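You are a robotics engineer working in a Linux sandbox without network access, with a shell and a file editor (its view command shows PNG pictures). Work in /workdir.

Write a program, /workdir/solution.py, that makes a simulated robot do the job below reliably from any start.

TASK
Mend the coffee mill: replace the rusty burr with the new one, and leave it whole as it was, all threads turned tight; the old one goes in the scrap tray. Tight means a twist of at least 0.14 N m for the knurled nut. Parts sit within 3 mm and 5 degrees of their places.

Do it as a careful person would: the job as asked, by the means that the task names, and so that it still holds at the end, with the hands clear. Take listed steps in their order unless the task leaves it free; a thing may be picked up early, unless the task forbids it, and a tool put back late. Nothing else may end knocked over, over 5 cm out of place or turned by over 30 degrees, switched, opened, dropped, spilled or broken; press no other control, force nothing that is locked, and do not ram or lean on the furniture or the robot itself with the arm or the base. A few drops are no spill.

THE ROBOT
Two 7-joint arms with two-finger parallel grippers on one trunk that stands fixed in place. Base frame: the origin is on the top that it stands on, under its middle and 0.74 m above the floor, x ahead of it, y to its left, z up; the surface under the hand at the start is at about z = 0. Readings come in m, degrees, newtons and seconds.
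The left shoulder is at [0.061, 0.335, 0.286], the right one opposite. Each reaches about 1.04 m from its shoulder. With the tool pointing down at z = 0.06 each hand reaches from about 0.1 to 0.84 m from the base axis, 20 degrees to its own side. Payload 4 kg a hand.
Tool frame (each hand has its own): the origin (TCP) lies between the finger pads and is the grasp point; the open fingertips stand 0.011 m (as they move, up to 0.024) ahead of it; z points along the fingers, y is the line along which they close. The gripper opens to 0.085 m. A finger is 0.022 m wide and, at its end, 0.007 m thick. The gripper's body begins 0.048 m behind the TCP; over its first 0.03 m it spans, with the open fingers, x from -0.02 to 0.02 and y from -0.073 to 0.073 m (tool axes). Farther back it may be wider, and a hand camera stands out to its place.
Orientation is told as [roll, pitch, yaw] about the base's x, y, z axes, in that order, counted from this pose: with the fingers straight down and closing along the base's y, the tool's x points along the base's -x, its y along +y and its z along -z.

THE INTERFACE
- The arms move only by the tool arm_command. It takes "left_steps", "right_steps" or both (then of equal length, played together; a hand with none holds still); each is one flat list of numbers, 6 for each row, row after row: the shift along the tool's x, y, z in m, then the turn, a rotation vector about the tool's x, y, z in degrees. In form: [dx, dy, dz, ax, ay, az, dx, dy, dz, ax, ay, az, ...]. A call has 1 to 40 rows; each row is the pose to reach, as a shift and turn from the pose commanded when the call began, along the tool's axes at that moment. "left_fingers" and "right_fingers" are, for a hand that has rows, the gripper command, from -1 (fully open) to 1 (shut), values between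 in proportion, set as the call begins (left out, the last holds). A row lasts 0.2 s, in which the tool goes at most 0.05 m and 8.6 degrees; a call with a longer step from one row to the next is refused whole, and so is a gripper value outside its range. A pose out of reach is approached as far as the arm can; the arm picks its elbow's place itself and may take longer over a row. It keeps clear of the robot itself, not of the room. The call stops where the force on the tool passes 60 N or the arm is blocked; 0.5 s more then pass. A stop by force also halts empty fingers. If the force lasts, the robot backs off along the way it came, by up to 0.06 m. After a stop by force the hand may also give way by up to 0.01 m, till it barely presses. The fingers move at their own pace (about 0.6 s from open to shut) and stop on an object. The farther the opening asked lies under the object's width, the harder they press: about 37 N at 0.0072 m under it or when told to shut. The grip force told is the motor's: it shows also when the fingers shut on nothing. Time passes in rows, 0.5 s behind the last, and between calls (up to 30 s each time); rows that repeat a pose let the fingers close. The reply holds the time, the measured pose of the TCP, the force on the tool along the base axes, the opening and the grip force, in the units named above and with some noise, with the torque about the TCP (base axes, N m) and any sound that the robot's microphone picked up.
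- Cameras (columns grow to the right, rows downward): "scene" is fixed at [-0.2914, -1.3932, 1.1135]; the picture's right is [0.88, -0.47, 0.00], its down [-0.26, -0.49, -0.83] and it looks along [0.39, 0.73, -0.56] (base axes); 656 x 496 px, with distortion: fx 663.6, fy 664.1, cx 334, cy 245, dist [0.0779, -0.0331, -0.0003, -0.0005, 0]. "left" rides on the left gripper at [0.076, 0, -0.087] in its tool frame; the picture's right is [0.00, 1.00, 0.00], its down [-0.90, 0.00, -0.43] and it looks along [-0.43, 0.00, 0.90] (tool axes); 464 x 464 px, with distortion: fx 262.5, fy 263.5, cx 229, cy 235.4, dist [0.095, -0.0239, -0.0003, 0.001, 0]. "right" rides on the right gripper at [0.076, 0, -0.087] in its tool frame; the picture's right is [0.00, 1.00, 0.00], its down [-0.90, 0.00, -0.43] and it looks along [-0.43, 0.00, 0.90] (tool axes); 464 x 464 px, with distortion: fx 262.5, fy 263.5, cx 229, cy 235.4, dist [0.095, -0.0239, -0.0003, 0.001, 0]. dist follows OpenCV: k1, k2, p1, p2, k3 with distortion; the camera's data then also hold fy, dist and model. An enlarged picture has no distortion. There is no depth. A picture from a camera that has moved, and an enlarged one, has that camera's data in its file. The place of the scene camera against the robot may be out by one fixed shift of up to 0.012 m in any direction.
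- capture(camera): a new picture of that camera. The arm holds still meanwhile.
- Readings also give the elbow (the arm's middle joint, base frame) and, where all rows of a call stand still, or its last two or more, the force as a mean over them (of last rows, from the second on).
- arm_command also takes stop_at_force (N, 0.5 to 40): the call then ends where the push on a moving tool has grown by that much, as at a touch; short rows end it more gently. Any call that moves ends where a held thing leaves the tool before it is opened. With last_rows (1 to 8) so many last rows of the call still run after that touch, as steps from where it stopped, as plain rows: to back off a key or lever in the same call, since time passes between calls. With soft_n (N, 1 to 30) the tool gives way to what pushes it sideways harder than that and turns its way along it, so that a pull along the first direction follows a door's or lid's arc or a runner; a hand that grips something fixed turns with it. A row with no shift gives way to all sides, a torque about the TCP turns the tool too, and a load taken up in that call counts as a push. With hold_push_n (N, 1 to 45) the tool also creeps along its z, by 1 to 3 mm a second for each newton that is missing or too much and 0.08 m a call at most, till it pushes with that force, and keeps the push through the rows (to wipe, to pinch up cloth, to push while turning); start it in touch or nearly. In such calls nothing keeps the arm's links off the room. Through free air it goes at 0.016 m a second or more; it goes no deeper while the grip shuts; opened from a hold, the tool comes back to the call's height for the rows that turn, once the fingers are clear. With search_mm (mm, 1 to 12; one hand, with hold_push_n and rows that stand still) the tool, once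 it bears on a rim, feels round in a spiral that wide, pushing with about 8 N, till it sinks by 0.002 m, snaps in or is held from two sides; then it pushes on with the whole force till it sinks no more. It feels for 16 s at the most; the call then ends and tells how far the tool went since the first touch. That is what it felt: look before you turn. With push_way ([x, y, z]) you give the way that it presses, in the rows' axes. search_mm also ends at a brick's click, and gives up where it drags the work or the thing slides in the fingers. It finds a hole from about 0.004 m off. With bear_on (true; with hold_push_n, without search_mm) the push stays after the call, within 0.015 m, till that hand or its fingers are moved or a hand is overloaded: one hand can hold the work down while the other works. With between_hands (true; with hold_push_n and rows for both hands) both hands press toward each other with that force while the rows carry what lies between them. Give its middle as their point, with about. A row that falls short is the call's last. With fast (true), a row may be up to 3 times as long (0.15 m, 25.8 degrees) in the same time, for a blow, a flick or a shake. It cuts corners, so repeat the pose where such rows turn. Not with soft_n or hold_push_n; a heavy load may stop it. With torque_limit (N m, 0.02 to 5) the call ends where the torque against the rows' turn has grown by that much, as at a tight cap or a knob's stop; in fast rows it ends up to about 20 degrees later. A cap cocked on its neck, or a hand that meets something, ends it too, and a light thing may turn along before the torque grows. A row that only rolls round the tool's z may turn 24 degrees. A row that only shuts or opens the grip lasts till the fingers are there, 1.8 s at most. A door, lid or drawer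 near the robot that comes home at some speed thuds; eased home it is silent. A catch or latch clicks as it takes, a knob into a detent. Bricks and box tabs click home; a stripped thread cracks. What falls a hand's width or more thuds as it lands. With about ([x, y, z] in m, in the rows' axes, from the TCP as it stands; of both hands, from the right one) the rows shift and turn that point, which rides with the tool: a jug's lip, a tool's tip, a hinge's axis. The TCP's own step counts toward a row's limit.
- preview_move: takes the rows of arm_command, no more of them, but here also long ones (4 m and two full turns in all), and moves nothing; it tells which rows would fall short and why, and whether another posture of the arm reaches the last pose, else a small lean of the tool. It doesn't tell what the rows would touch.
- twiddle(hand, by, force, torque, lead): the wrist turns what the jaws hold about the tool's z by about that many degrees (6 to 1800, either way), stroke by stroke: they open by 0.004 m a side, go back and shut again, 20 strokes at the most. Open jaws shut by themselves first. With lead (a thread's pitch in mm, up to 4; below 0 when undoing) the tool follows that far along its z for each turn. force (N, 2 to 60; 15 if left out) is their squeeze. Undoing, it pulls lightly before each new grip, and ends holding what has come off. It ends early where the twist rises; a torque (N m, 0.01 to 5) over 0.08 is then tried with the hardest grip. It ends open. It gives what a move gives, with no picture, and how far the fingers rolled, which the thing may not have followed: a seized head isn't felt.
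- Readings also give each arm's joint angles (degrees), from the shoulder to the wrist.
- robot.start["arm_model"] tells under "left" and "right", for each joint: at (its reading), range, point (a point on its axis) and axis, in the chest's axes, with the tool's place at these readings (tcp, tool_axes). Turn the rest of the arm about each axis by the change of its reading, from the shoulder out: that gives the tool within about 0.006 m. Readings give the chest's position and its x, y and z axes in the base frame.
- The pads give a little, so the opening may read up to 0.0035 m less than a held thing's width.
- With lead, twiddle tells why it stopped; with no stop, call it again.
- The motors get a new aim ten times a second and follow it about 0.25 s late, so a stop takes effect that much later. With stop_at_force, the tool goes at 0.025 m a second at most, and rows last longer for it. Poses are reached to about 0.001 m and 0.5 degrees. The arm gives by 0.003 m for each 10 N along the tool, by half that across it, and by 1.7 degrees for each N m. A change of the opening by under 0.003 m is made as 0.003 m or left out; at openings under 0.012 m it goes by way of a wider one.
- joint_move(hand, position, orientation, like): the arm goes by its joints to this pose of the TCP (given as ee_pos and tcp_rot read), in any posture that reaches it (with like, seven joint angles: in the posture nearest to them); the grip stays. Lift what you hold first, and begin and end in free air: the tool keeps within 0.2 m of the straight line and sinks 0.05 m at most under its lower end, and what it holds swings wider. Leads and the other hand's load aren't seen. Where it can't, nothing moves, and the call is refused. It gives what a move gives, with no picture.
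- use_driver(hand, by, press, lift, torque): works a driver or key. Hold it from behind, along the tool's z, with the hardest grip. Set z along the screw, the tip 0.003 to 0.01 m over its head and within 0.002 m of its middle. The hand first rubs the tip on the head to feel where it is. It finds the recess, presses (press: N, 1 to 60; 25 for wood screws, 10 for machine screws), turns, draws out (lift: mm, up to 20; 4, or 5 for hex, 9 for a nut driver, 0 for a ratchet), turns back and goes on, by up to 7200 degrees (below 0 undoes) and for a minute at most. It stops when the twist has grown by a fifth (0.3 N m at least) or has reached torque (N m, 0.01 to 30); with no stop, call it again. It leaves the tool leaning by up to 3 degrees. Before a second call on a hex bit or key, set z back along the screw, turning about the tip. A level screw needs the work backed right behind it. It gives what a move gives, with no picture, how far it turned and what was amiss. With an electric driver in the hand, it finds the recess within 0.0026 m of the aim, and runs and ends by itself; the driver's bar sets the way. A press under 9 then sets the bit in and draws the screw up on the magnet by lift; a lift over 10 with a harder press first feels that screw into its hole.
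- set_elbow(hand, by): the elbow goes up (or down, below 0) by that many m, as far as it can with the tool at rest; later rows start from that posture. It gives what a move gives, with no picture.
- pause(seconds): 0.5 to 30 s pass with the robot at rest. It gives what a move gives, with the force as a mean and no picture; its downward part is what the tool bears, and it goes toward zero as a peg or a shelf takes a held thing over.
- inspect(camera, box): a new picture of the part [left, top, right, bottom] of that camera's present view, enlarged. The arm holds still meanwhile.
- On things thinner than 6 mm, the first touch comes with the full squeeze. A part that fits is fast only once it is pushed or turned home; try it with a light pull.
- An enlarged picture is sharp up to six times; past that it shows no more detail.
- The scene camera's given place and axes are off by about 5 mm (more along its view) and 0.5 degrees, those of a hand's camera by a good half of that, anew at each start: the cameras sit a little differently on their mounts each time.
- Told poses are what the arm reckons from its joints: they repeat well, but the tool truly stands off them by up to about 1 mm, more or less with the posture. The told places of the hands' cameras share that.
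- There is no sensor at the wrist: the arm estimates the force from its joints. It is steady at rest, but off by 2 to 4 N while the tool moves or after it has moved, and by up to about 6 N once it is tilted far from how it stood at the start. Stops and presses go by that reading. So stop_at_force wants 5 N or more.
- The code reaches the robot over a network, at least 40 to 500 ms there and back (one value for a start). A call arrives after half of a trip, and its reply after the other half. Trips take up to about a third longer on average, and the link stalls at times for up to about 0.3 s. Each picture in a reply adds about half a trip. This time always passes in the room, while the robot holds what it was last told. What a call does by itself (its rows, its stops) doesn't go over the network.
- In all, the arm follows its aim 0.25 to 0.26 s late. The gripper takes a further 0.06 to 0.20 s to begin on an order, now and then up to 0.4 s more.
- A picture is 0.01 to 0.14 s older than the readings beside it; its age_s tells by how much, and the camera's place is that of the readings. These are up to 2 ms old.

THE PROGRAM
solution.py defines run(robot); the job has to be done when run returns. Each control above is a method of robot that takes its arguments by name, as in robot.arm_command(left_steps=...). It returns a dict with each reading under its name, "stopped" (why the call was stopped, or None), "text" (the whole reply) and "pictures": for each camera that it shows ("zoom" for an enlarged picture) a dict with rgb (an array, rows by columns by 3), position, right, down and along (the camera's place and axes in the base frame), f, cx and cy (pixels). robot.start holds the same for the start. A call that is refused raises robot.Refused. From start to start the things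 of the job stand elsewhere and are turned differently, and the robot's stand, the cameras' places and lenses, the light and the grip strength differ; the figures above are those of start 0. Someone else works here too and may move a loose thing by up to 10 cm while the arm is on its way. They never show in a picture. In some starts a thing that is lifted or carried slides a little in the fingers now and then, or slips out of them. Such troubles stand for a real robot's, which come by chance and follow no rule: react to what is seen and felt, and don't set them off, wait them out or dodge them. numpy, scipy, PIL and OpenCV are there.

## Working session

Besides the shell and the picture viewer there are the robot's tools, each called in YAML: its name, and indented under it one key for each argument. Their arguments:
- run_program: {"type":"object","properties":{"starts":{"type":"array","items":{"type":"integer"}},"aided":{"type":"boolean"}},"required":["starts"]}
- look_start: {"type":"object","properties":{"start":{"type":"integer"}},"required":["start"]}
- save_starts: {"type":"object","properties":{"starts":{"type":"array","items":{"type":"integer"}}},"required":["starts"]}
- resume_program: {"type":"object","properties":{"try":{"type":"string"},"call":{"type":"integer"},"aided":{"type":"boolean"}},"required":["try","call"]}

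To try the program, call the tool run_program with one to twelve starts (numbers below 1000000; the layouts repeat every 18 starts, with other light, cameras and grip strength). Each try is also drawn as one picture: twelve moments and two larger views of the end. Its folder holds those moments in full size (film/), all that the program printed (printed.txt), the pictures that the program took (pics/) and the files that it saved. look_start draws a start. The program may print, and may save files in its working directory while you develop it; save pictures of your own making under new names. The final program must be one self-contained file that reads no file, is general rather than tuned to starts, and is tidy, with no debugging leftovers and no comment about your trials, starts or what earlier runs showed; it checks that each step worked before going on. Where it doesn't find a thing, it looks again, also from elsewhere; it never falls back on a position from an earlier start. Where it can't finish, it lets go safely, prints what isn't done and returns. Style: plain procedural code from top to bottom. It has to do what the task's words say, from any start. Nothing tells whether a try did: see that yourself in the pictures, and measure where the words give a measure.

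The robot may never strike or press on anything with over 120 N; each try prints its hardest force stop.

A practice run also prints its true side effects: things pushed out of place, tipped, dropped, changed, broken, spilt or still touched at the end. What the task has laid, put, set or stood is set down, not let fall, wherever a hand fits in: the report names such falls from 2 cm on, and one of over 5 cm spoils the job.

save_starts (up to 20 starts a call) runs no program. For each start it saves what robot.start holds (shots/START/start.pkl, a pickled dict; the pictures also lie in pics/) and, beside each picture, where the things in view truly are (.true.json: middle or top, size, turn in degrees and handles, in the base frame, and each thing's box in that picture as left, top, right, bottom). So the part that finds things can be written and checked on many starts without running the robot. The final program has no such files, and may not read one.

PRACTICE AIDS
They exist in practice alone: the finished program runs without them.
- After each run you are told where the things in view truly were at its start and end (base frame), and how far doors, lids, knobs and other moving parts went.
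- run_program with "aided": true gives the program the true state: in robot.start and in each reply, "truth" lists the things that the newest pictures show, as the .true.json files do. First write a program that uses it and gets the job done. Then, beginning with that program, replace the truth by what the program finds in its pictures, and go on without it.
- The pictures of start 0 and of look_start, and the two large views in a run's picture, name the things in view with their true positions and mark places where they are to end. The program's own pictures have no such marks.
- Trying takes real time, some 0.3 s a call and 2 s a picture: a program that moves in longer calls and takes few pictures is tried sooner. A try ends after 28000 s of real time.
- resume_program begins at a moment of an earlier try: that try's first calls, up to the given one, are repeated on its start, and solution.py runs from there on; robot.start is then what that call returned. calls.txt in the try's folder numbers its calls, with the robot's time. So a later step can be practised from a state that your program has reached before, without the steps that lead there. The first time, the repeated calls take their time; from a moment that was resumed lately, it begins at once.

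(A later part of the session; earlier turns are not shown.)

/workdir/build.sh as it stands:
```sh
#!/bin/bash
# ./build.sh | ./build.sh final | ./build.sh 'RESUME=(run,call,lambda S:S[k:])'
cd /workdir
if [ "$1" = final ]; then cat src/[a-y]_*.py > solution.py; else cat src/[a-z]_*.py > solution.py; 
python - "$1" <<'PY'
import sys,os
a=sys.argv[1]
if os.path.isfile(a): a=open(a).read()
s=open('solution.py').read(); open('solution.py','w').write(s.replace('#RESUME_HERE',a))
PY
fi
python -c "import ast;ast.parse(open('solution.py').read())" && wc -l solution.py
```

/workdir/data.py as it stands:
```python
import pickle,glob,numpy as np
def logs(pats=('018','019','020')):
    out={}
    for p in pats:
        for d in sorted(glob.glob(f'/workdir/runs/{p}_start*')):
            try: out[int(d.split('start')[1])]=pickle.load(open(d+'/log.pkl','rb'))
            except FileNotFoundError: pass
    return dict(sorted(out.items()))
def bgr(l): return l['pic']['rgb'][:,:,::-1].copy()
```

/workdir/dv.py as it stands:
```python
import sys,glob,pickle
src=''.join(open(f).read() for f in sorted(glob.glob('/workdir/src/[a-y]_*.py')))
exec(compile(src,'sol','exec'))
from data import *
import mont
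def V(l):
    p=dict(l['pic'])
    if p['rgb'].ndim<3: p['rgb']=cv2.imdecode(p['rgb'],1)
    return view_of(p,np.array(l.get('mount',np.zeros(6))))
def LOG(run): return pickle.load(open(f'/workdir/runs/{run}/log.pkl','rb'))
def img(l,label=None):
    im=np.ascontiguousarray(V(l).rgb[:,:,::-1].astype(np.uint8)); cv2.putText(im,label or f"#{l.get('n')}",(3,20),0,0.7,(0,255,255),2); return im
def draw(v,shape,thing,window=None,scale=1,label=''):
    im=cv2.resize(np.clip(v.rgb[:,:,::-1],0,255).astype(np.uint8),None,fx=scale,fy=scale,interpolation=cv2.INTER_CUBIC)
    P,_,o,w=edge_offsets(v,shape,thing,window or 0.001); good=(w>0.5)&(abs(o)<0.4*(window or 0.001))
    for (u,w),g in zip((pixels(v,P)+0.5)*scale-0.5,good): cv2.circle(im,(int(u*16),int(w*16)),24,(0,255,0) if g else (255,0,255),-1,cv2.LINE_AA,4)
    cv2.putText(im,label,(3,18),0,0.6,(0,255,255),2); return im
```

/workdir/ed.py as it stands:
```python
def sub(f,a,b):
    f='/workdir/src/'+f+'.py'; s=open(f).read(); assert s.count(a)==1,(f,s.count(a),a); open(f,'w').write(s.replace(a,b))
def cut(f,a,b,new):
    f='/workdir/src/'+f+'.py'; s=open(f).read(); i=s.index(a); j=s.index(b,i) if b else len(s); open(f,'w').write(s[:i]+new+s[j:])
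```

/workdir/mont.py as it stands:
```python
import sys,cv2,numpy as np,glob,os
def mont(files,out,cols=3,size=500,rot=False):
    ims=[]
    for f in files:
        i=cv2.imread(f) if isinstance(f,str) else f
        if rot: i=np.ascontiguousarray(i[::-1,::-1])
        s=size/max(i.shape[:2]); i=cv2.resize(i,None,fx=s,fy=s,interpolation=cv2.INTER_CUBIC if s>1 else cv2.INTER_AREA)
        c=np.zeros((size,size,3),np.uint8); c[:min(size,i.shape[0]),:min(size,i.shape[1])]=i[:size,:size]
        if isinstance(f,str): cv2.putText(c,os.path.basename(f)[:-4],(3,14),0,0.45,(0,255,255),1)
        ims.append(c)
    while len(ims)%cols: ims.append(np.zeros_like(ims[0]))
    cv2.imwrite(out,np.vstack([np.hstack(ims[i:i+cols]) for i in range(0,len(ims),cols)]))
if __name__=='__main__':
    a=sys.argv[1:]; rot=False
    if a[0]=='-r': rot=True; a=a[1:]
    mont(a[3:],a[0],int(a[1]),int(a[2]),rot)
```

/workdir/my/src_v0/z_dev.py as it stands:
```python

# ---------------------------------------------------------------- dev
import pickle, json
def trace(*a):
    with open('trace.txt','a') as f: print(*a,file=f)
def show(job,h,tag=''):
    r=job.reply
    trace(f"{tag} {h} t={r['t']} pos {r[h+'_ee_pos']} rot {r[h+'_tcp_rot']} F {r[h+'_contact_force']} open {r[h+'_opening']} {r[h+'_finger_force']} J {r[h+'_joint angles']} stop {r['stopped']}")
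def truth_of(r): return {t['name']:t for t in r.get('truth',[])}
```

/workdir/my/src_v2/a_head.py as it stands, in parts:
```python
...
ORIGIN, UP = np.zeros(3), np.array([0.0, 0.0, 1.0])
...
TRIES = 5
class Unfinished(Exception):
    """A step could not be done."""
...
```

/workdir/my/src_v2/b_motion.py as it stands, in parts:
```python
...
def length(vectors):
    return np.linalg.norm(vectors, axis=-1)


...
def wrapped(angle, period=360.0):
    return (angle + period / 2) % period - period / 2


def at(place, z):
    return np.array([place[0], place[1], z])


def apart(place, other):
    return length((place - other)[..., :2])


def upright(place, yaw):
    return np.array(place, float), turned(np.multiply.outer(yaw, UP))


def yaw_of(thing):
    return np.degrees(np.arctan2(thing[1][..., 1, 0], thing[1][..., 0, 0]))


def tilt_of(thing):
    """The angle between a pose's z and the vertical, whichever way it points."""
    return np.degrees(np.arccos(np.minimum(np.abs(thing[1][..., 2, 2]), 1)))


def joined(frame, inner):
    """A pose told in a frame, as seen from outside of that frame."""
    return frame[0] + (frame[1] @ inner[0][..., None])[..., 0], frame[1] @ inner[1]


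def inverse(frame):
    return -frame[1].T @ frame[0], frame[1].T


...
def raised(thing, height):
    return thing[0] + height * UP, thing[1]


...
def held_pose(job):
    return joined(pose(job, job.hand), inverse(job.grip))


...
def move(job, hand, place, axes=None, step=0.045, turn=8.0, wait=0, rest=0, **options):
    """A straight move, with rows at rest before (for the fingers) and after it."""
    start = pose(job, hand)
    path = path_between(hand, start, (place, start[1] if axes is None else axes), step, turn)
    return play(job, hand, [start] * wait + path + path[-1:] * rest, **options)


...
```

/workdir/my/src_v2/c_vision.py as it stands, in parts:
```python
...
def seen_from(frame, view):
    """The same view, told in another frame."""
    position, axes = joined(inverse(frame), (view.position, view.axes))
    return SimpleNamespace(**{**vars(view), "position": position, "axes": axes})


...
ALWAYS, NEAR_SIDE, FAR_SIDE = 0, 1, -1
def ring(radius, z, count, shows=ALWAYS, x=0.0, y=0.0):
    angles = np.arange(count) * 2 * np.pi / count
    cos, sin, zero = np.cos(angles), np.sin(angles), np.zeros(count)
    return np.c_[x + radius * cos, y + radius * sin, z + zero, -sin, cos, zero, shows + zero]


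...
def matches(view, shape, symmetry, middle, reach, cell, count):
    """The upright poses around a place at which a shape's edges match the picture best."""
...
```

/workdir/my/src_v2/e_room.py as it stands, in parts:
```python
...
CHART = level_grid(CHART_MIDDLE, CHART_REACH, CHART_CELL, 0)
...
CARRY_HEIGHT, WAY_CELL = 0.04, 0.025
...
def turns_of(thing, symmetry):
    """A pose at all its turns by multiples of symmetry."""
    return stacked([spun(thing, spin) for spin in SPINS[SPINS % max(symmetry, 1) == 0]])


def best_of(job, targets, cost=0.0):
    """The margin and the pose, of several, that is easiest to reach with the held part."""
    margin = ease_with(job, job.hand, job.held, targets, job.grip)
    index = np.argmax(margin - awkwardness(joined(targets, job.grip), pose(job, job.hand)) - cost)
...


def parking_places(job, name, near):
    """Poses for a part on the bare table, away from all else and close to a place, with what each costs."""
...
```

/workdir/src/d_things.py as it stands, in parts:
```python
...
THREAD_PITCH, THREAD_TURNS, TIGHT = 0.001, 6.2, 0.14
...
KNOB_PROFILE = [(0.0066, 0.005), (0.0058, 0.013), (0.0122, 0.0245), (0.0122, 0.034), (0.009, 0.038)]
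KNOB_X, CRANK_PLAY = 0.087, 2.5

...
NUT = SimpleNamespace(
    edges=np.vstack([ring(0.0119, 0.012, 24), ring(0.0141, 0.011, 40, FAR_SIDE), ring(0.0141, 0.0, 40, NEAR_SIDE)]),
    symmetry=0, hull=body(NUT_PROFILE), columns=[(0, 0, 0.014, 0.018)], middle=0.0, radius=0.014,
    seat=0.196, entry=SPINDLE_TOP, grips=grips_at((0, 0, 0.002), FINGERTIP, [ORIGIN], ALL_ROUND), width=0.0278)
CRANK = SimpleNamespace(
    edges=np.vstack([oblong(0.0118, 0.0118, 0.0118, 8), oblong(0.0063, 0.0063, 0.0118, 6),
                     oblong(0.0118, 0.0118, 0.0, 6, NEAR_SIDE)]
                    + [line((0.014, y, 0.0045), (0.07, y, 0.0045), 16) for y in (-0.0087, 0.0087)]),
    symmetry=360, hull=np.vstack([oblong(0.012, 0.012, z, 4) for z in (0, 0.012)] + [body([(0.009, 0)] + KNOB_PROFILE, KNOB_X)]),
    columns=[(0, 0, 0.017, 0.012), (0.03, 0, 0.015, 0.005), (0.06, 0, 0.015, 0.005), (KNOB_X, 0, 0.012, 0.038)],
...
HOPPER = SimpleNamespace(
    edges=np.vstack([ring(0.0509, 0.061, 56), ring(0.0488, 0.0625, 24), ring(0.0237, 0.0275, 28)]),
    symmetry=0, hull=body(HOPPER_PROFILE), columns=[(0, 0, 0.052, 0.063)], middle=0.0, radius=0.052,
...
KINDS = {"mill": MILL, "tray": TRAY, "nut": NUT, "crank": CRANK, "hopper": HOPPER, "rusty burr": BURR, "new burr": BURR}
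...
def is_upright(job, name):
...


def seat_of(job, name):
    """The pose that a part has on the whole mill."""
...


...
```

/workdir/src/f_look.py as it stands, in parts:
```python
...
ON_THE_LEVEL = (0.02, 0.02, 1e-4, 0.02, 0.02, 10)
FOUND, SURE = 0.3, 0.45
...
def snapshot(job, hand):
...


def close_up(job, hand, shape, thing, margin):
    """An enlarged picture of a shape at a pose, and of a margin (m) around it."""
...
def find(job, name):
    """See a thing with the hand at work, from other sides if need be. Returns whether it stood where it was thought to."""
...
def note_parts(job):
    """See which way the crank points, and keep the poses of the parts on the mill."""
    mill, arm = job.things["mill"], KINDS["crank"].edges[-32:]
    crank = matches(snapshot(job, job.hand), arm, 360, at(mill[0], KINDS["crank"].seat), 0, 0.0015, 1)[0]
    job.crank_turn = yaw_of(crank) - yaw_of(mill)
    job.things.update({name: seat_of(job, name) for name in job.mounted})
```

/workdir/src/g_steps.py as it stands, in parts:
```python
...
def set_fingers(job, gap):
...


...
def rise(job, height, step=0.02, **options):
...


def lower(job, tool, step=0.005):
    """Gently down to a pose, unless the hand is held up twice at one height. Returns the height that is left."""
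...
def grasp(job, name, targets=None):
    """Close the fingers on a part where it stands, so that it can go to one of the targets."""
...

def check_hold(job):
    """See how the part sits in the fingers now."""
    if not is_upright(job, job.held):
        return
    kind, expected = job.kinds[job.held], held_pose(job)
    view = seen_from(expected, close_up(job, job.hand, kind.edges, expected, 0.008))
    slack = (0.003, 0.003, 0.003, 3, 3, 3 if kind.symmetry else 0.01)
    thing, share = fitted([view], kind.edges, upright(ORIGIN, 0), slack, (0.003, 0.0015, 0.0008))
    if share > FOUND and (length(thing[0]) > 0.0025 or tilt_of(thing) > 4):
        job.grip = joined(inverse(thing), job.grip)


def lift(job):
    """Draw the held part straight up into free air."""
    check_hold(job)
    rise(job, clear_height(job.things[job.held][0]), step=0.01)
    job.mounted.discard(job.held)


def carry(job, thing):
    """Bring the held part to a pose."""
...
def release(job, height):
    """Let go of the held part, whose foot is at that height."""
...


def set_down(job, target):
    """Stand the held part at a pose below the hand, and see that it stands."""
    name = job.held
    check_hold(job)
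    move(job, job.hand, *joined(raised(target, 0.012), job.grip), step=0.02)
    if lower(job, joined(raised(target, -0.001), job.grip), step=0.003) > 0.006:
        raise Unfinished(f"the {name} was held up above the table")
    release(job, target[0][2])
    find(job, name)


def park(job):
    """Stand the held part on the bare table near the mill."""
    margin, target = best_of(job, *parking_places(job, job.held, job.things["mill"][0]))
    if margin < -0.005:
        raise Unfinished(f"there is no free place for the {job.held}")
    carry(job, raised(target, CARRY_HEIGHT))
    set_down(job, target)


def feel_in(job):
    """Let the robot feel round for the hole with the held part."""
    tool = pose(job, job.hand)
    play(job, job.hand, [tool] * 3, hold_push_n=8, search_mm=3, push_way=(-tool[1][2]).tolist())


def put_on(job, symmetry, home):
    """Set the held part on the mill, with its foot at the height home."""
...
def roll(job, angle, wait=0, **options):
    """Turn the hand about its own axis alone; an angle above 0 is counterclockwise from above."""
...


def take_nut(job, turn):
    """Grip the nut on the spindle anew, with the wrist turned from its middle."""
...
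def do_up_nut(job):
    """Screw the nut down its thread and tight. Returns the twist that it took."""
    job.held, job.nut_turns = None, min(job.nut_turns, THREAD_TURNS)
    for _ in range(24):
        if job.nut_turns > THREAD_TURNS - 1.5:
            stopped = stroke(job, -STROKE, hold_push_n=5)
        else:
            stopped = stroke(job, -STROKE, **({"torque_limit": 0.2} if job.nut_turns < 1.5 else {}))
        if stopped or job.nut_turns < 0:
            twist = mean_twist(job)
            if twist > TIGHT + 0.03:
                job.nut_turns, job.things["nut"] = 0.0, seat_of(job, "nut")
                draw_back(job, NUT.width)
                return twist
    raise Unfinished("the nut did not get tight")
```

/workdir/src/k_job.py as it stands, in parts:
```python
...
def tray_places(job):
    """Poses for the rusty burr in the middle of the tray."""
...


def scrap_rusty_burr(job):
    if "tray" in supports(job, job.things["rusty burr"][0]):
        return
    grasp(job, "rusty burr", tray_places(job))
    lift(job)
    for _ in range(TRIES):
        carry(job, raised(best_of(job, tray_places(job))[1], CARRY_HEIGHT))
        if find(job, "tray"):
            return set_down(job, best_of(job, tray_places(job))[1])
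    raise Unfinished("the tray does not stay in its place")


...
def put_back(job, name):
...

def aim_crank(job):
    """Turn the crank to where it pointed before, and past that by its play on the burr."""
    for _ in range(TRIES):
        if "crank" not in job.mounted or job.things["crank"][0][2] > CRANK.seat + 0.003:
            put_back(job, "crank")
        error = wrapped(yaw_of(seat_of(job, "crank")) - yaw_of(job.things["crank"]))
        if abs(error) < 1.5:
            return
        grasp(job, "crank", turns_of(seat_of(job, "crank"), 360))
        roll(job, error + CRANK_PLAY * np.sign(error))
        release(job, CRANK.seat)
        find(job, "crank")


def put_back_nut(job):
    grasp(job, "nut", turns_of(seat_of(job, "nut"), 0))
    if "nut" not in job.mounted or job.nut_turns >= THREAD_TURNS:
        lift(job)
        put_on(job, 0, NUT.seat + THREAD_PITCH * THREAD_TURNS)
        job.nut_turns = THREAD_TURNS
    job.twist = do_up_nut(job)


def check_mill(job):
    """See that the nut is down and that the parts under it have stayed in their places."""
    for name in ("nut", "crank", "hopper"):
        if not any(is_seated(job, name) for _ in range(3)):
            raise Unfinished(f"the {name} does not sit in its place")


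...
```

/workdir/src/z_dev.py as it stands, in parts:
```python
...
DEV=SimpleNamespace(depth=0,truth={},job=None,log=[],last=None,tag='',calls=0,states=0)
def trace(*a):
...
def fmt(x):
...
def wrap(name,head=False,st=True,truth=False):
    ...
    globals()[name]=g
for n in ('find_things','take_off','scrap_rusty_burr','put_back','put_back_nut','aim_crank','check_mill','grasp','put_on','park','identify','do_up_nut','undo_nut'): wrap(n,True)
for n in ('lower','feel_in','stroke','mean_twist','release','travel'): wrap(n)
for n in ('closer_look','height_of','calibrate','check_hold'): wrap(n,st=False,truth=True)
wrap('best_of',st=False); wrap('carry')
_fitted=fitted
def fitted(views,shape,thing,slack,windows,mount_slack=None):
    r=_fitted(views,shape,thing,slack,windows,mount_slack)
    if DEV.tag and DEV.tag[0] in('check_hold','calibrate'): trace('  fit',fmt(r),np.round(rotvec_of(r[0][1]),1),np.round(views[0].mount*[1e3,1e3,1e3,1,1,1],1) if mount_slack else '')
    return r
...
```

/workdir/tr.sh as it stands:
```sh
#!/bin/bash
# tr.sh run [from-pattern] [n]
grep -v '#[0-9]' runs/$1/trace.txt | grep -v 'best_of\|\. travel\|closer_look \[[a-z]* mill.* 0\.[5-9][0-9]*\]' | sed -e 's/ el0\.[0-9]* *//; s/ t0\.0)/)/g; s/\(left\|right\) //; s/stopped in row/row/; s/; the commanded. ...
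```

View /workdir/my/a.png

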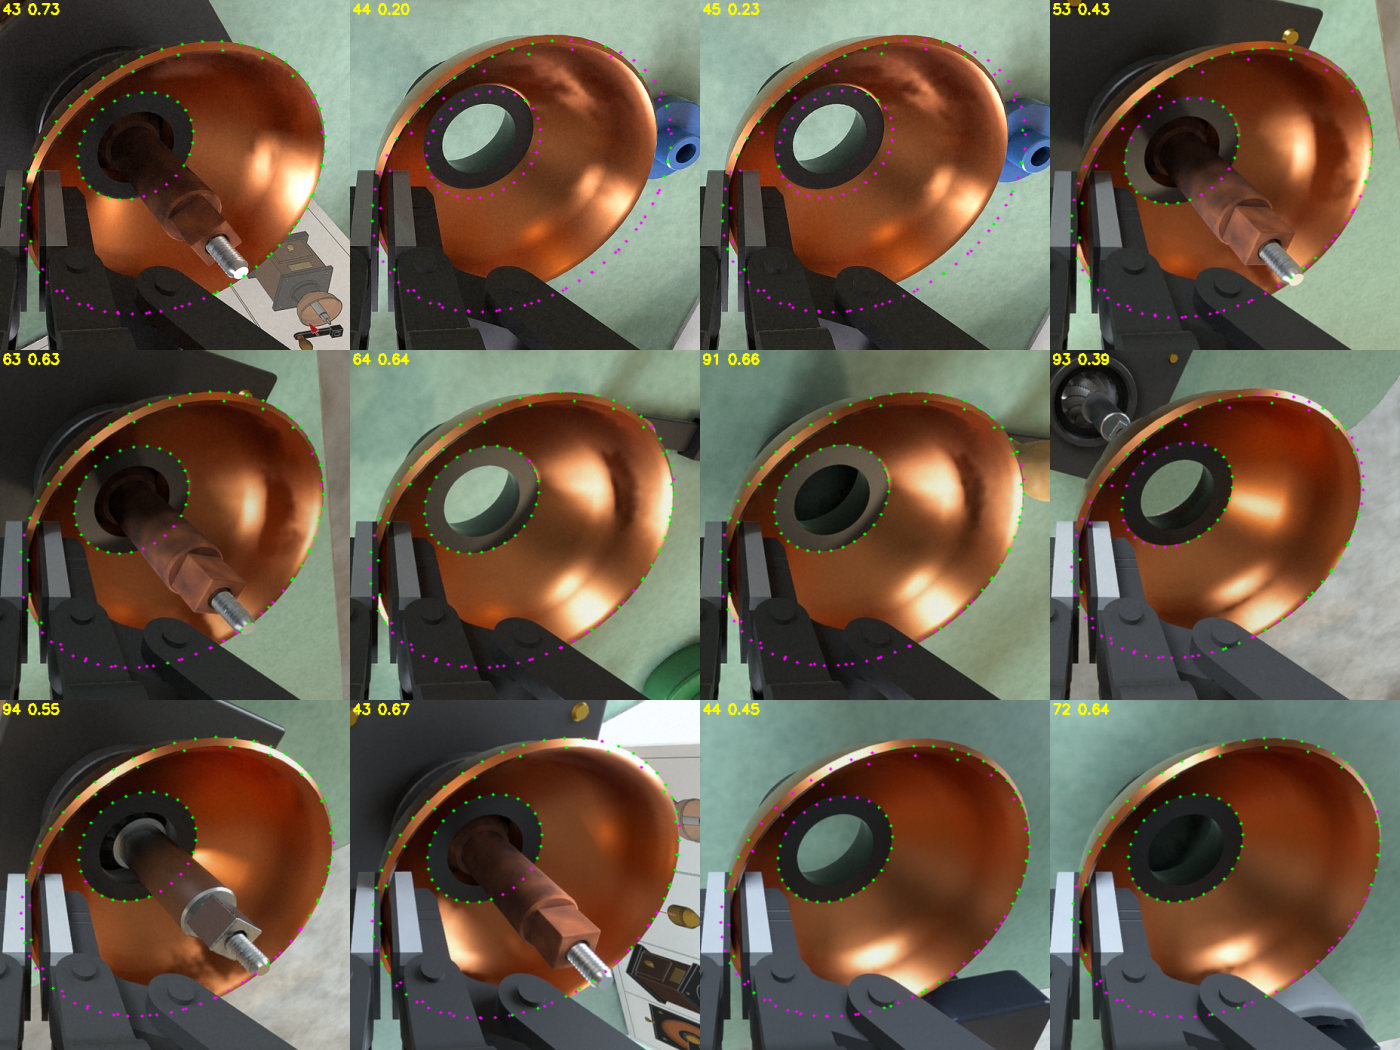

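```bash
cd /workdir && python - <<'E'
from ed import *
cut('g_steps','def check_hold','def lift','''def hold_fit(view, kind, grip):
    """The pose of a held part against where it should be, and the share of its edges found; it may have slid."""
    slack = (0.003, 0.003, 0.003, 3, 3, 3 if kind.symmetry else 0.01)
    starts = [upright(side * grip[1][:, 0] - drop * UP, 0) for drop in (0, 0.003, 0.006, 0.01) for side in (0, -0.003, 0.003)]
    fits = [fitted([view], kind.edges, start, slack, (0.002, 0.0012, 0.0008)) for start in starts]
    return max(fits, key=lambda fit: fit[1] - 10 * length(fit[0][0]))


def check_hold(job):
    """See how the part sits in the fingers now."""
    if is_upright(job, job.held):
        kind, expected = job.kinds[job.held], held_pose(job)
        view = seen_from(expected, close_up(job, job.hand, kind.edges, expected, 0.008))
        thing, share = hold_fit(view, kind, job.grip)
        if share > FOUND and (length(thing[0]) > 0.0025 or tilt_of(thing) > 4):
            job.grip = joined(inverse(thing), job.grip)


''')
sub('d_things','ring(0.0237, 0.0275, 28)])','ring(0.0237, 0.0275, 28),\n                     ring(0.0152, 0.0275, 20)])')
sub('z_dev',"if DEV.tag and DEV.tag[0] in('check_hold','calibrate')","if DEV.tag and DEV.tag[0] in('calibrate',)")
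sub('z_dev',"wrap('best_of',st=False);","""_hold_fit=hold_fit
def hold_fit(*a):
    r=_hold_fit(*a); trace('  hold',fmt(r)); return r
""")
E
sed -i 's/^ wrap(.carry.)/wrap("carry")/' src/z_dev.py
cat > t9.py <<'E'
from dv import *
import time,glob,os
ims=[]
TN={'nut':'knurled nut','crank':'mill crank','hopper':'copper hopper','rusty burr':'rusty burr','new burr':'new burr'}
R=[os.path.basename(d) for p in sys.argv[1:] for d in sorted(glob.glob(f'runs/{p}*')) if os.path.exists(d+'/log.pkl')]
rows={}
for r in R:
  for l in LOG(r):
    if l['tag']==('check_hold',) and l['held'] and l['call']=='inspect' and TN[l['held']] in l['truth']:
        k=KINDS[l['held']]
        exp=joined(l['pose'],inverse(l['grip'])); v=seen_from(exp,V(l))
        th,s=hold_fit(v,k,l['grip'])
        t=l['truth'][TN[l['held']]]; est=joined(exp,th); H={'nut':0.009,'crank':0.019,'hopper':0.0315}.get(l['held'],0.041)
        c=est[0]+est[1]@[k.middle,0,H]; e=(c-t['centre'])*1e3
        rows.setdefault(l['held'],[]).append(np.r_[e,s,tilt_of(est)-t['tilt']])
        if abs(e).max()>2.5 or s<0.4 or length(th[0])>0.0025:
            print(r,l['n'],l['held'],round(s,2),np.round(th[0]*1e3,1),'err',np.round(e,1),round(tilt_of(est)),t['tilt'])
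            ims.append(draw(v,k.edges,th,label=f"{l['n']} {s:.2f}"))
for k,v in rows.items(): print(k,len(v),np.round(np.mean(v,0),2),np.round(np.std(v,0),2))
mont.mont(ims[:12],'my/a.png',4,350)
E
python t9.py 022 025 026
```

```text
022_start1 30 nut 0.91 [ 1.5 -2.1 -3.7] err [-2.4 -1.  -2.2] 2 1
022_start1 79 crank 0.97 [ 0.9  0.1 -2.5] err [-1.3  0.3 -1.2] 1 0
022_start1 89 nut 0.89 [ 0.7 -1.6 -2.3] err [-2.  -0.3 -2.5] 1 0
022_start1 90 nut 0.91 [ 0.5 -1.  -2.3] err [-1.4 -0.1 -2.6] 1 0
022_start1 93 nut 0.87 [ 0.6 -1.5 -2.3] err [-2.4 -0.8 -2.9] 1 0
022_start2 27 nut 0.85 [ 1.  -0.6 -3.1] err [ 0.5 -0.6 -2.8] 1 0
022_start2 28 nut 0.9 [ 1.1 -0.7 -3.3] err [ 0.6 -0.1 -2.7] 1 0
022_start2 30 nut 0.9 [ 2.8 -0.7 -3.9] err [-0.4 -1.9 -3.7] 1 0
022_start5 27 nut 0.89 [ 1.7  0.3 -1.8] err [-0.8 -1.1 -1. ] 1 0
022_start5 28 nut 0.91 [ 2.8  1.3 -3.6] err [ 0.8 -2.8 -2.8] 1 0
022_start5 39 crank 0.78 [ 2.5  0.2 -1.1] err [ 0.4 -0.6  2. ] 3 7
025_start12 37 nut 0.87 [-0.8  1.4 -2.9] err [ 1.5 -1.4 -2.3] 1 0
025_start12 38 nut 0.88 [-0.5  1.8 -3.7] err [ 1.4 -1.6 -3.2] 1 1
025_start12 85 new burr 0.43 [ 1.   2.3 -1.5] err [ 0.5 -0.1 -2.4] 1 0
025_start12 93 hopper 0.66 [-0.1 -0.4 -4.8] err [-0.2 -0.7 -0.5] 1 1
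025_start12 94 hopper 0.45 [ 1.  -2.7  1. ] err [-1.3  0.3 -0.4] 4 5
025_start12 104 crank 0.87 [ 2.7 -0.9 -2.7] err [ 0.9  0.2 -2.8] 0 0
025_start12 110 nut 0.88 [ 1.6  1.4 -2.1] err [ 0.  -1.6 -3. ] 1 0
025_start2 27 nut 0.86 [-0.  -0.4 -2.1] err [ 0.5 -0.3 -2.9] 1 1
025_start2 28 nut 0.91 [ 1.5 -0.8 -3.4] err [ 1.  -1.4 -2.9] 1 0
025_start2 95 nut 0.89 [ 0.7 -1.1 -2.1] err [-0.  -1.7 -2.5] 1 1
025_start2 97 nut 0.92 [ 0.6 -1.3 -2.3] err [-0.2 -2.1 -3. ] 1 1
025_start2 98 nut 0.84 [ 0.8 -1.  -2. ] err [ 0.  -1.3 -2.8] 1 0
026_start0 27 nut 0.84 [ 2.4 -0.5 -2.9] err [ 2.1 -0.2 -2.1] 1 1
026_start0 28 nut 0.86 [ 1.4  0.7 -2.5] err [ 1.3 -0.2 -1.6] 1 1
026_start0 86 hopper 0.64 [-2.4  1.3 -0.3] err [ 1.9  0.6 -0.2] 1 1
026_start0 142 nut 0.86 [ 1.2  0.7 -0.8] err [ 0.8 -0.9 -2.6] 1 1
026_start0 144 nut 0.86 [ 0.9  0.3 -1.2] err [ 0.5 -0.3 -3.2] 1 1
026_start3 27 nut 0.89 [ 0.6 -1.5 -3. ] err [ 1.7 -0.3 -2.7] 1 0
026_start3 77 hopper 0.57 [0.9 1.2 2.3] err [ 0.2  0.5 -1.4] 2 3
026_start3 95 nut 0.94 [-0.4 -1.1 -3. ] err [-0.1 -1.2 -3.2] 1 0
026_start3 98 nut 0.9 [-0.  -0.8 -2.1] err [-0.5 -1.  -2.9] 1 0
026_start5 27 nut 0.89 [ 1.6  0.7 -1.9] err [-0.  -1.6 -1.1] 1 0
026_start5 28 nut 0.91 [ 1.7  0.3 -1.8] err [-0.3 -2.1 -1.8] 1 1
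026_start5 44 hopper 0.63 [ 0.9 -0.3 -6.5] err [-1.5 -0.  -0.3] 0 1
026_start5 45 hopper 0.65 [ 0.2  0.6 -7.2] err [-0.9 -0.1 -0.9] 0 0
026_start7 27 nut 0.82 [-0.7  1.3 -3.1] err [ 1.3 -1.2 -2.4] 1 0
026_start7 28 nut 0.86 [-1.1  0.4 -3.9] err [ 1.3 -0.5 -1.6] 1 0
026_start7 35 crank 0.97 [ 1.1 -1.  -2.4] err [ 0.1  0.5 -1.8] 3 4
026_start7 55 rusty burr 0.7 [-0.3 -1.  -3.4] err [ 1.9 -0.1  0.9] 0 0
026_start7 62 new burr 0.6 [-0.7  1.2 -2.3] err [ 1.6 -0.4 -1.2] 1 0
026_start7 137 nut 0.94 [ 1.5 -0.6 -2.4] err [-1.  -0.  -3.1] 1 0
026_start7 139 nut 0.93 [ 1.3 -0.6 -2.5] err [-1.6 -0.  -3.4] 2 0
026_start7 140 nut 0.92 [ 1.6 -0.7 -2.2] err [-1.   0.4 -3.2] 1 0
nut 41 [ 0.08 -0.86 -2.41  0.88  0.67] [1.14 0.7  0.67 0.03 0.62]
crank 40 [ 0.23 -0.25 -0.47  0.87 -0.99] [0.97 0.7  1.22 0.09 1.66]
hopper 43 [ 0.32  0.17 -0.89  0.61 -0.19] [1.07 0.74 0.42 0.05 0.36]
rusty burr 16 [0.3  0.19 0.17 0.62 0.4 ] [0.97 0.57 0.73 0.1  0.35]
new burr 27 [ 0.36 -0.53 -0.57  0.68  0.4 ] [0.91 0.4  0.82 0.11 0.47]
```

```bash
cd /workdir && cat > t10.py <<'E'
from dv import *
import glob,os
R=[os.path.basename(d) for p in ('022','025','026') for d in sorted(glob.glob(f'runs/{p}*')) if os.path.exists(d+'/log.pkl')]
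D=[];ims=[]
for r in R:
  for l in LOG(r):
    if l['tag']==('check_hold',) and l['held']=='nut' and l['call']=='inspect' and 'knurled nut' in l['truth']:
        exp=joined(l['pose'],inverse(l['grip'])); t=l['truth']['knurled nut']
        D.append((seen_from(exp,V(l)),exp,t,l['grip']))
for r1,z1,r2,z2,r3,z3 in [(0.0119,0.012,0.0141,0.011,0.0141,0),(0.0116,0.012,0.0138,0.011,0.0138,0),(0.0116,0.012,0.0138,0.0105,0.0138,0.0005),(0.0117,0.012,0.0139,0.0105,0.0139,0.001),(0.0115,0.012,0.0139,0.011,0.0139,0.001)]:
    NUT.edges=np.vstack([ring(r1,z1,24),ring(r2,z2,40,FAR_SIDE),ring(r3,z3,40,NEAR_SIDE)]); E=[]
    for v,exp,t,g in D[::2]:
        th,s=hold_fit(v,NUT,g); est=joined(exp,th); e=g[1].T@exp[1].T@(est[0]+est[1]@[0,0,0.009]-t['centre']); E.append(np.r_[e*1e3,s,tilt_of(th)])
    print(r1,z1,r2,z2,r3,z3,np.round(np.mean(E,0),2),np.round(np.std(E,0),2))
mont.mont([draw(v,NUT.edges,hold_fit(v,NUT,g)[0]) for v,exp,t,g in D[::14]],'my/a.png',3,460)
E
python t10.py
```

```text
0.0119 0.012 0.0141 0.011 0.0141 0 [-0.87  0.08  2.31  0.88  0.96] [0.74 0.96 0.63 0.03 0.32]
0.0116 0.012 0.0138 0.011 0.0138 0 [0.51 0.05 0.45 0.86 1.06] [0.64 0.92 0.63 0.04 0.21]
0.0116 0.012 0.0138 0.0105 0.0138 0.0005 [ 1.03  0.07 -0.28  0.88  1.49] [0.64 0.92 0.61 0.04 0.21]
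0.0117 0.012 0.0139 0.0105 0.0139 0.001 [ 1.01  0.07 -0.18  0.86  1.08] [0.65 0.92 0.55 0.04 0.29]
0.0115 0.012 0.0139 0.011 0.0139 0.001 [ 1.29  0.06 -0.34  0.81  0.77] [0.61 0.91 0.58 0.04 0.28]
```

View /workdir/my/a.png

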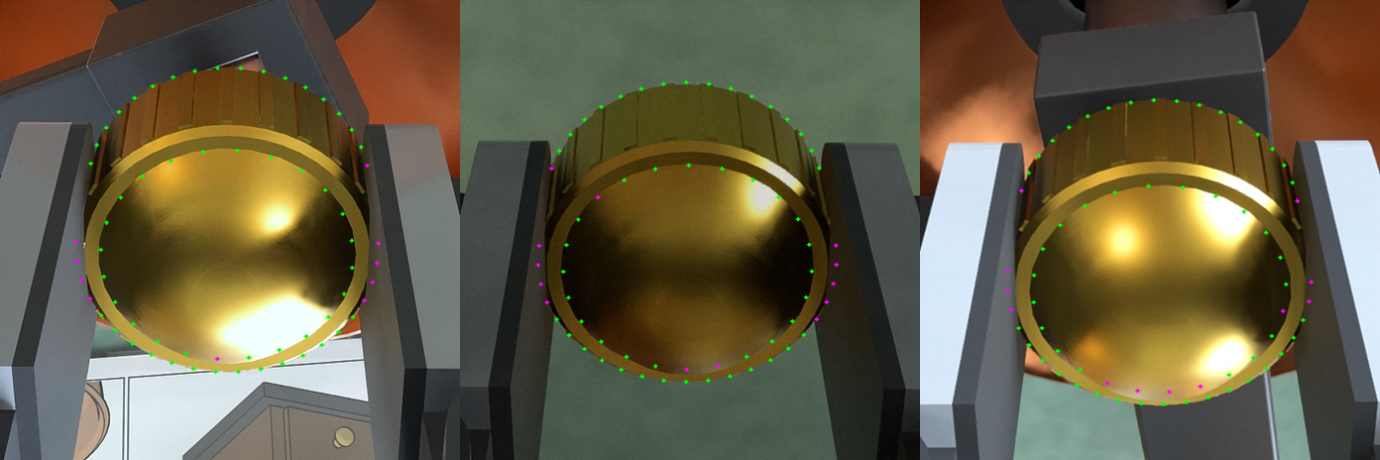

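```bash
cd /workdir && python - <<'E'
from ed import *
sub('d_things','ring(0.0119, 0.012, 24), ring(0.0141, 0.011, 40, FAR_SIDE), ring(0.0141, 0.0, 40, NEAR_SIDE)','ring(0.0116, 0.012, 24), ring(0.0138, 0.011, 40, FAR_SIDE), ring(0.0138, 0.0, 40, NEAR_SIDE)')
E
for s in 7 0; do ./tr.sh 026_start$s "> aim_crank" 100 | grep 'release\|closer_look .crank\|feel_in\|STATE' | cut -c1-150| sed '/STATE/q'; done
cat > my/exp2.py <<'E'
_mean_twist=mean_twist
def mean_twist(job):
    def series(n,a=-3):
        T=[]
        for _ in range(n): roll(job,a); T.append(job.reply[job.hand+'_wrist_torque'][2])
        return T
    take_nut(job,30); set_fingers(job,0.04); print('open ',series(10))
    take_nut(job,30); T=series(20); print('shut ',T)
    if np.mean(T)>0.15:
        print('pause',[job.robot.pause(seconds=1)[job.hand+'_wrist_torque'][2] for _ in range(3)])
        set_fingers(job,0.04); print('open ',series(10))
        take_nut(job,-60); print('shut2',series(14))
    return np.mean(T)
RESUME=('runs/026_start7',350,lambda S:S[8:9])
E
./build.sh my/exp2.py
```

```text
1626 solution.py
```

resume_program:
  try: "runs/026_start7"
  call: 350
  aided: true

```text
start 7: the program ran to its end; ended at 828 s after 189 calls; force stops 0; side effects: none; picture: runs/027_start7/film.png
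truly, at the start (base frame, m): coffee mill middle [0.631, 0.507, 0.103], turned 107.0 degrees; grounds drawer middle [0.648, 0.512, 0.044], turned 107.0 degrees; new burr middle [0.842, 0.411, 0.041], turned 134.0 degrees; copper hopper middle [0.631, 0.507, 0.144], turned 107.0 degrees; mill crank middle [0.618, 0.548, 0.201], turned 107.0 degrees; knurled nut middle [0.631, 0.507, 0.205], turned 107.0 degrees; rusty burr middle [0.631, 0.507, 0.154], turned 107.0 degrees; handmill scrap top [0.269, 0.099, 0.004], turned -145.0 degrees; leaflet middle [0.349, 0.402, 0.133], turned 134.0 degrees; scrap tray middle [0.269, 0.099, 0.014], turned -145.0 degrees; orange t-shirt middle [0.547, -0.132, 0.036], its own corners (two of the hem, then the upper outer ends) [[0.494, -0.192, 0.005], [0.54, -0.135, 0.005], [0.652, -0.167, 0.005], [0.454, -0.117, 0.005]], the middle of its top edge [0.623, -0.089, 0.009], 20% lying open; enamel basin middle [0.552, -0.141, 0.04], turned -45.0 degrees
truly, at the end (base frame, m): coffee mill middle [0.631, 0.507, 0.103], turned 107.0 degrees; grounds drawer middle [0.648, 0.512, 0.044], turned 107.0 degrees; new burr middle [0.632, 0.506, 0.154], turned 110.0 degrees; copper hopper middle [0.632, 0.507, 0.144], turned 108.0 degrees; mill crank middle [0.618, 0.548, 0.201], turned 108.0 degrees; knurled nut middle [0.631, 0.507, 0.205], turned -27.0 degrees; rusty burr middle [0.268, 0.099, 0.045], turned 97.0 degrees; handmill scrap top [0.269, 0.099, 0.004], turned -145.0 degrees; leaflet middle [0.349, 0.402, 0.133], turned 134.0 degrees
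open  [0.19, 0.12, -0.02, 0.0, 0.09, 0.13, 0.05, 0.12, 0.01, 0.0]
shut  [0.16, 0.17, 0.07, 0.13, 0.1, 0.03, 0.13, -0.02, 0.06, 0.04, -0.11, 0.03, 0.04, 0.07, 0.0, -0.01, -0.07, -0.18, -0.03, 0.09]
open  [-0.01, 0.03, 0.04, 0.0, 0.0, 0.04, -0.03, -0.03, 0.13, -0.01]
shut  [0.07, 0.29, 0.29, 0.32, 0.33, 0.13, 0.17, 0.19, 0.17, 0.32, 0.48, 0.35, 0.25, 0.28, 0.26, 0.26, 0.21, -0.02, 0.12, 0.32]
pause [0.32, 0.26, 0.22]
open  [0.08, -0.22, -0.21, -0.14, -0.14, -0.16, -0.08, -0.07, 0.03, 0.05]
shut2 [0.28, 0.37, 0.24, 0.38, 0.46, 0.25, 0.3, 0.11, 0.11, 0.32, 0.4, 0.22, 0.26, 0.34]
The mill is mended; its nut took a twist of 0.24 N m.
```

```bash
cd /workdir && for s in 7 0; do ./tr.sh 026_start$s "STATE.*aim_crank" 100 | grep 'release\|closer_look .crank\|feel_in\|STATE.*nut' | cut -c1-150| sed '/STATE/q'; done
```

```text
    . closer_look [crank P(458.1,623.2,0.0 y-100.0)] -> [P(458.5,622.7,0.0 y-100.1) 0.9372]   | true 450,580 z[0.0, 0.038] y-100.0 t0
    . closer_look [crank P(458.5,622.7,0.0 y-100.1)] -> [P(458.2,623.0,0.0 y-100.0) 0.8652]   | true 450,580 z[0.0, 0.038] y-100.0 t0
  . release [0.1830] -> None  t=436.9 l T(631.4,506.3,283.8 y100 l0.4) F[1.0, 0.2, -1.1] o0.0425 g0.1
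  . closer_look [crank P(631.3,506.5,183.0 y99.7)] -> [P(631.7,506.9,183.0 y99.6) 0.7021]   | true 624,550 z[0.177, 0.223] y99.0 t4
  . closer_look [crank P(631.8,507.9,183.0 y99.5)] -> [P(632.1,506.9,183.0 y99.9) 0.7969]   | true 624,550 z[0.177, 0.223] y99.0 t4
  . closer_look [crank P(632.0,506.9,183.0 y99.9)] -> [P(632.2,506.9,183.0 y99.9) 0.7766]   | true 624,550 z[0.177, 0.223] y99.0 t4
. release [0.1830] -> None  t=461.7 l T(633.2,507.4,284.3 y-69 l0.3) F[0.8, 0.3, -1.1] o0.0425 g0.0
. closer_look [crank P(631.0,507.4,183.0 y110.9)] -> [P(632.1,506.9,183.0 y111.1) 0.8189]   | true 616,548 z[0.177, 0.223] y111.0 t4
  . closer_look [crank P(632.1,505.9,183.0 y111.1)] -> [P(631.7,506.9,183.0 y110.9) 0.7111]   | true 616,548 z[0.177, 0.223] y111.0 t4
  . closer_look [crank P(631.7,506.8,183.0 y110.9)] -> [P(631.7,507.0,183.0 y110.9) 0.7634]   | true 616,548 z[0.177, 0.223] y111.0 t4
. release [0.1830] -> None  t=486.1 l T(631.7,507.3,284.1 y105 l0.1) F[0.9, -0.8, -1.9] o0.0425 g0.0
. closer_look [crank P(631.1,507.5,183.0 y105.2)] -> [P(631.6,507.0,183.0 y105.3) 0.7979]   | true 620,549 z[0.177, 0.223] y105.0 t4
  . closer_look [crank P(632.0,507.9,183.0 y105.3)] -> [P(632.4,506.8,183.0 y105.5) 0.8511]   | true 620,549 z[0.177, 0.223] y105.0 t4
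  . closer_look [crank P(632.5,507.1,183.0 y105.5)] -> [P(632.2,507.0,183.0 y105.5) 0.8085]   | true 620,549 z[0.177, 0.223] y105.0 t4
. release [0.1830] -> None  t=512.3 l T(631.8,506.1,283.8 y-69 l0.1) F[0.3, 0.7, -1.1] o0.0425 g0.1
. closer_look [crank P(631.3,506.4,183.0 y110.7)] -> [P(632.2,507.0,183.0 y110.8) 0.7979]   | true 616,548 z[0.177, 0.223] y110.0 t4
  . closer_look [crank P(632.0,506.5,183.0 y110.9)] -> [P(631.7,507.3,183.0 y110.6) 0.8158]   | true 616,548 z[0.177, 0.223] y110.0 t4
  . closer_look [crank P(631.8,506.8,183.0 y110.5)] -> [P(631.8,507.1,183.0 y110.5) 0.7553]   | true 616,548 z[0.177, 0.223] y110.0 t4
. release [0.1830] -> None  t=536.8 l T(631.2,506.8,283.8 y105 l0.0) F[0.5, -0.7, -2.1] o0.0425 g0.0
. closer_look [crank P(631.4,507.3,183.0 y105.4)] -> [P(631.7,507.1,183.0 y105.5) 0.7021]   | true 620,549 z[0.177, 0.223] y105.0 t4
  . closer_look [crank P(631.2,507.1,183.0 y105.5)] -> [P(631.5,507.1,183.0 y105.6) 0.7340]   | true 620,549 z[0.177, 0.223] y105.0 t4
  . closer_look [crank P(631.7,506.7,183.0 y105.6)] -> [P(631.6,506.9,183.0 y105.6) 0.7447]   | true 620,549 z[0.177, 0.223] y105.0 t4
. release [0.1830] -> None  t=552.8 l T(631.8,506.8,283.9 y110 l0.2) F[1.5, 0.1, -1.4] o0.0425 g0.1
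. closer_look [crank P(631.3,507.2,183.0 y110.4)] -> [P(631.7,506.8,183.0 y110.8) 0.8085]   | true 616,548 z[0.177, 0.223] y111.0 t4
STATE 350 ('put_back_nut', ())
    . closer_look [crank P(512.1,78.2,0.0 y-119.6)] -> [P(512.0,78.0,0.0 y-119.6) 0.9635]   | true 489,40 z[0.0, 0.038] y-120.0 t0
    . closer_look [crank P(512.0,78.0,0.0 y-119.6)] -> [P(512.3,77.9,0.0 y-119.6) 0.9373]   | true 489,40 z[0.0, 0.038] y-120.0 t0
  . release [0.1830] -> None  t=467.9 r T(307.3,-2.3,284.2 y-106 l0.3) F[-1.1, -0.4, -0.4] o0.0424 g0.1
  . closer_look [crank P(307.9,-1.3,183.0 y-105.9)] -> [P(308.1,-3.2,183.0 y-106.0) 0.8422]   | true 294,-45 z[0.176, 0.223] y-106.0 t5
  . closer_look [crank P(308.0,-3.5,183.0 y-106.1)] -> [P(308.0,-3.4,183.0 y-106.0) 0.8113]   | true 294,-45 z[0.176, 0.223] y-106.0 t5
  . closer_look [crank P(308.1,-3.1,183.0 y-106.0)] -> [P(308.1,-3.1,183.0 y-106.0) 0.8298]   | true 294,-45 z[0.176, 0.223] y-106.0 t5
. release [0.1830] -> None  t=484.6 r T(307.9,-2.5,284.5 y-113 l0.2) F[0.3, -0.2, -0.9] o0.0424 g0.0
. closer_look [crank P(307.4,-2.5,183.0 y-112.8)] -> [P(308.1,-3.0,183.0 y-112.9) 0.8376]   | true 290,-43 z[0.176, 0.223] y-113.0 t4
  . closer_look [crank P(307.8,-2.8,183.0 y-113.0)] -> [P(307.9,-2.7,183.0 y-112.9) 0.7829]   | true 290,-43 z[0.176, 0.223] y-113.0 t4
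  . closer_look [crank P(307.9,-2.7,183.0 y-112.9)] -> [P(308.1,-3.1,183.0 y-112.9) 0.7897]   | true 290,-43 z[0.176, 0.223] y-113.0 t4
. release [0.1830] -> None  t=500.3 r T(308.0,-3.0,284.6 y-108 l0.2) F[0.6, -0.3, -0.1] o0.0424 g0.1
. closer_look [crank P(307.5,-2.9,183.0 y-108.1)] -> [P(308.2,-3.0,183.0 y-107.8) 0.8404]   | true 293,-45 z[0.177, 0.223] y-108.0 t4
  . closer_look [crank P(308.0,-2.9,183.0 y-107.8)] -> [P(308.2,-2.9,183.0 y-107.8) 0.8323]   | true 293,-45 z[0.177, 0.223] y-108.0 t4
  . closer_look [crank P(308.5,-2.7,183.0 y-107.7)] -> [P(308.4,-2.6,183.0 y-107.8) 0.8398]   | true 293,-45 z[0.177, 0.223] y-108.0 t4
. release [0.1830] -> None  t=515.7 r T(308.7,-2.6,284.2 y-113 l0.1) F[-0.7, -0.6, -1.2] o0.0424 g0.0
. closer_look [crank P(307.5,-2.4,183.0 y-113.0)] -> [P(308.1,-2.7,183.0 y-112.8) 0.8067]   | true 290,-43 z[0.177, 0.223] y-113.0 t4
  . closer_look [crank P(308.0,-2.9,183.0 y-113.0)] -> [P(308.2,-2.7,183.0 y-112.9) 0.7874]   | true 290,-43 z[0.177, 0.223] y-113.0 t4
  . closer_look [crank P(308.4,-2.7,183.0 y-112.8)] -> [P(308.3,-2.8,183.0 y-112.8) 0.8270]   | true 290,-43 z[0.177, 0.223] y-113.0 t4
. release [0.1830] -> None  t=531.6 r T(307.9,-2.5,284.0 y-108 l0.0) F[0.4, -0.6, -0.9] o0.0424 g0.0
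. closer_look [crank P(307.0,-2.4,183.0 y-108.2)] -> [P(308.2,-3.1,183.0 y-107.9) 0.8505]   | true 293,-45 z[0.177, 0.223] y-108.0 t4
  . closer_look [crank P(308.2,-2.9,183.0 y-107.9)] -> [P(308.3,-3.0,183.0 y-107.9) 0.8530]   | true 293,-45 z[0.177, 0.223] y-108.0 t4
  . closer_look [crank P(308.3,-2.7,183.0 y-107.9)] -> [P(308.2,-2.7,183.0 y-107.8) 0.8603]   | true 293,-45 z[0.177, 0.223] y-108.0 t4
. release [0.1830] -> None  t=547.0 r T(308.0,-2.9,284.0 y-113 l0.3) F[-0.3, -0.2, -1.0] o0.0424 g0.1
. closer_look [crank P(307.1,-3.0,183.0 y-113.1)] -> [P(308.1,-2.8,183.0 y-112.8) 0.7933]   | true 290,-43 z[0.177, 0.223] y-113.0 t4
STATE 374 ('put_back_nut', ())
```

```bash
cd /workdir && python - <<'E'
from ed import *
sub('d_things','KNOB_X, CRANK_PLAY = 0.087, 2.5','KNOB_X = 0.087')
cut('k_job','def aim_crank','def put_back_nut','''def put_back_crank(job):
    """Put the crank on its square, and turn both to where the crank pointed before."""
    put_back(job, "crank")
    for _ in range(3):
        error = wrapped(yaw_of(seat_of(job, "crank")) - yaw_of(job.things["crank"]))
        if abs(error) < 1.5:
            break
        grasp(job, "crank", turns_of(seat_of(job, "crank"), 360))
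        roll(job, error)
        release(job, CRANK.seat)
        find(job, "crank")


''')
sub('k_job','aim_crank','put_back_crank')
sub('z_dev',"'aim_crank',","")
sub('k_job','''that the parts under it have stayed in their places."""
    for name in ("nut", "crank", "hopper"):''','''that the hopper has stayed in its place."""
    for name in ("nut", "hopper"):''')
sub('g_steps','''        if stopped or job.nut_turns < 0:
''','''        if (stopped or job.nut_turns < 0) and mean_twist(job) > TIGHT:
''')
cut('g_steps','def set_down','def feel_in','''def set_down(job, target):
    """Stand the held part at a pose below the hand, and see that it stands. Returns False if something is in the way."""
    name = job.held
    check_hold(job)
    move(job, job.hand, *joined(raised(target, 0.015), job.grip), step=0.02)
    if lower(job, joined(raised(target, -0.003), job.grip), step=0.003) > 0.014:
        rise(job, CARRY_HEIGHT)
        return False
    release(job, target[0][2])
    find(job, name)
    return True


def park(job):
    """Stand the held part on the bare table near the mill."""
    for _ in range(TRIES):
        margin, target = best_of(job, *parking_places(job, job.held, job.things["mill"][0]))
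        if margin < -0.005:
            break
        carry(job, raised(target, CARRY_HEIGHT))
        if set_down(job, target):
            return
        job.bare &= apart(CHART, target[0]) > 0.05
    raise Unfinished(f"there is no free place for the {job.held}")


''')
sub('k_job','''        if find(job, "tray"):
            return set_down(job, best_of(job, tray_places(job))[1])
    raise Unfinished("the tray does not stay in its place")''','''        if find(job, "tray") and set_down(job, best_of(job, tray_places(job))[1]):
            return
    raise Unfinished("the rusty burr does not go into the tray")''')
sub('f_look','''    mill, arm = job.things["mill"], KINDS["crank"].edges[-32:]
    crank = matches(snapshot(job, job.hand), arm, 360, at(mill[0], KINDS["crank"].seat), 0, 0.0015, 1)[0]
''','''    mill, arm, view = job.things["mill"], CRANK.edges[-32:], snapshot(job, job.hand)
    crank = matches(view, arm, 360, at(mill[0], CRANK.seat), 0, 0.0015, 1)[0]
    crank = fitted([view], arm, crank, ON_THE_LEVEL, (0.002, 0.0015))[0]
''')
E
./build.sh
```

```text
1618 solution.py
```

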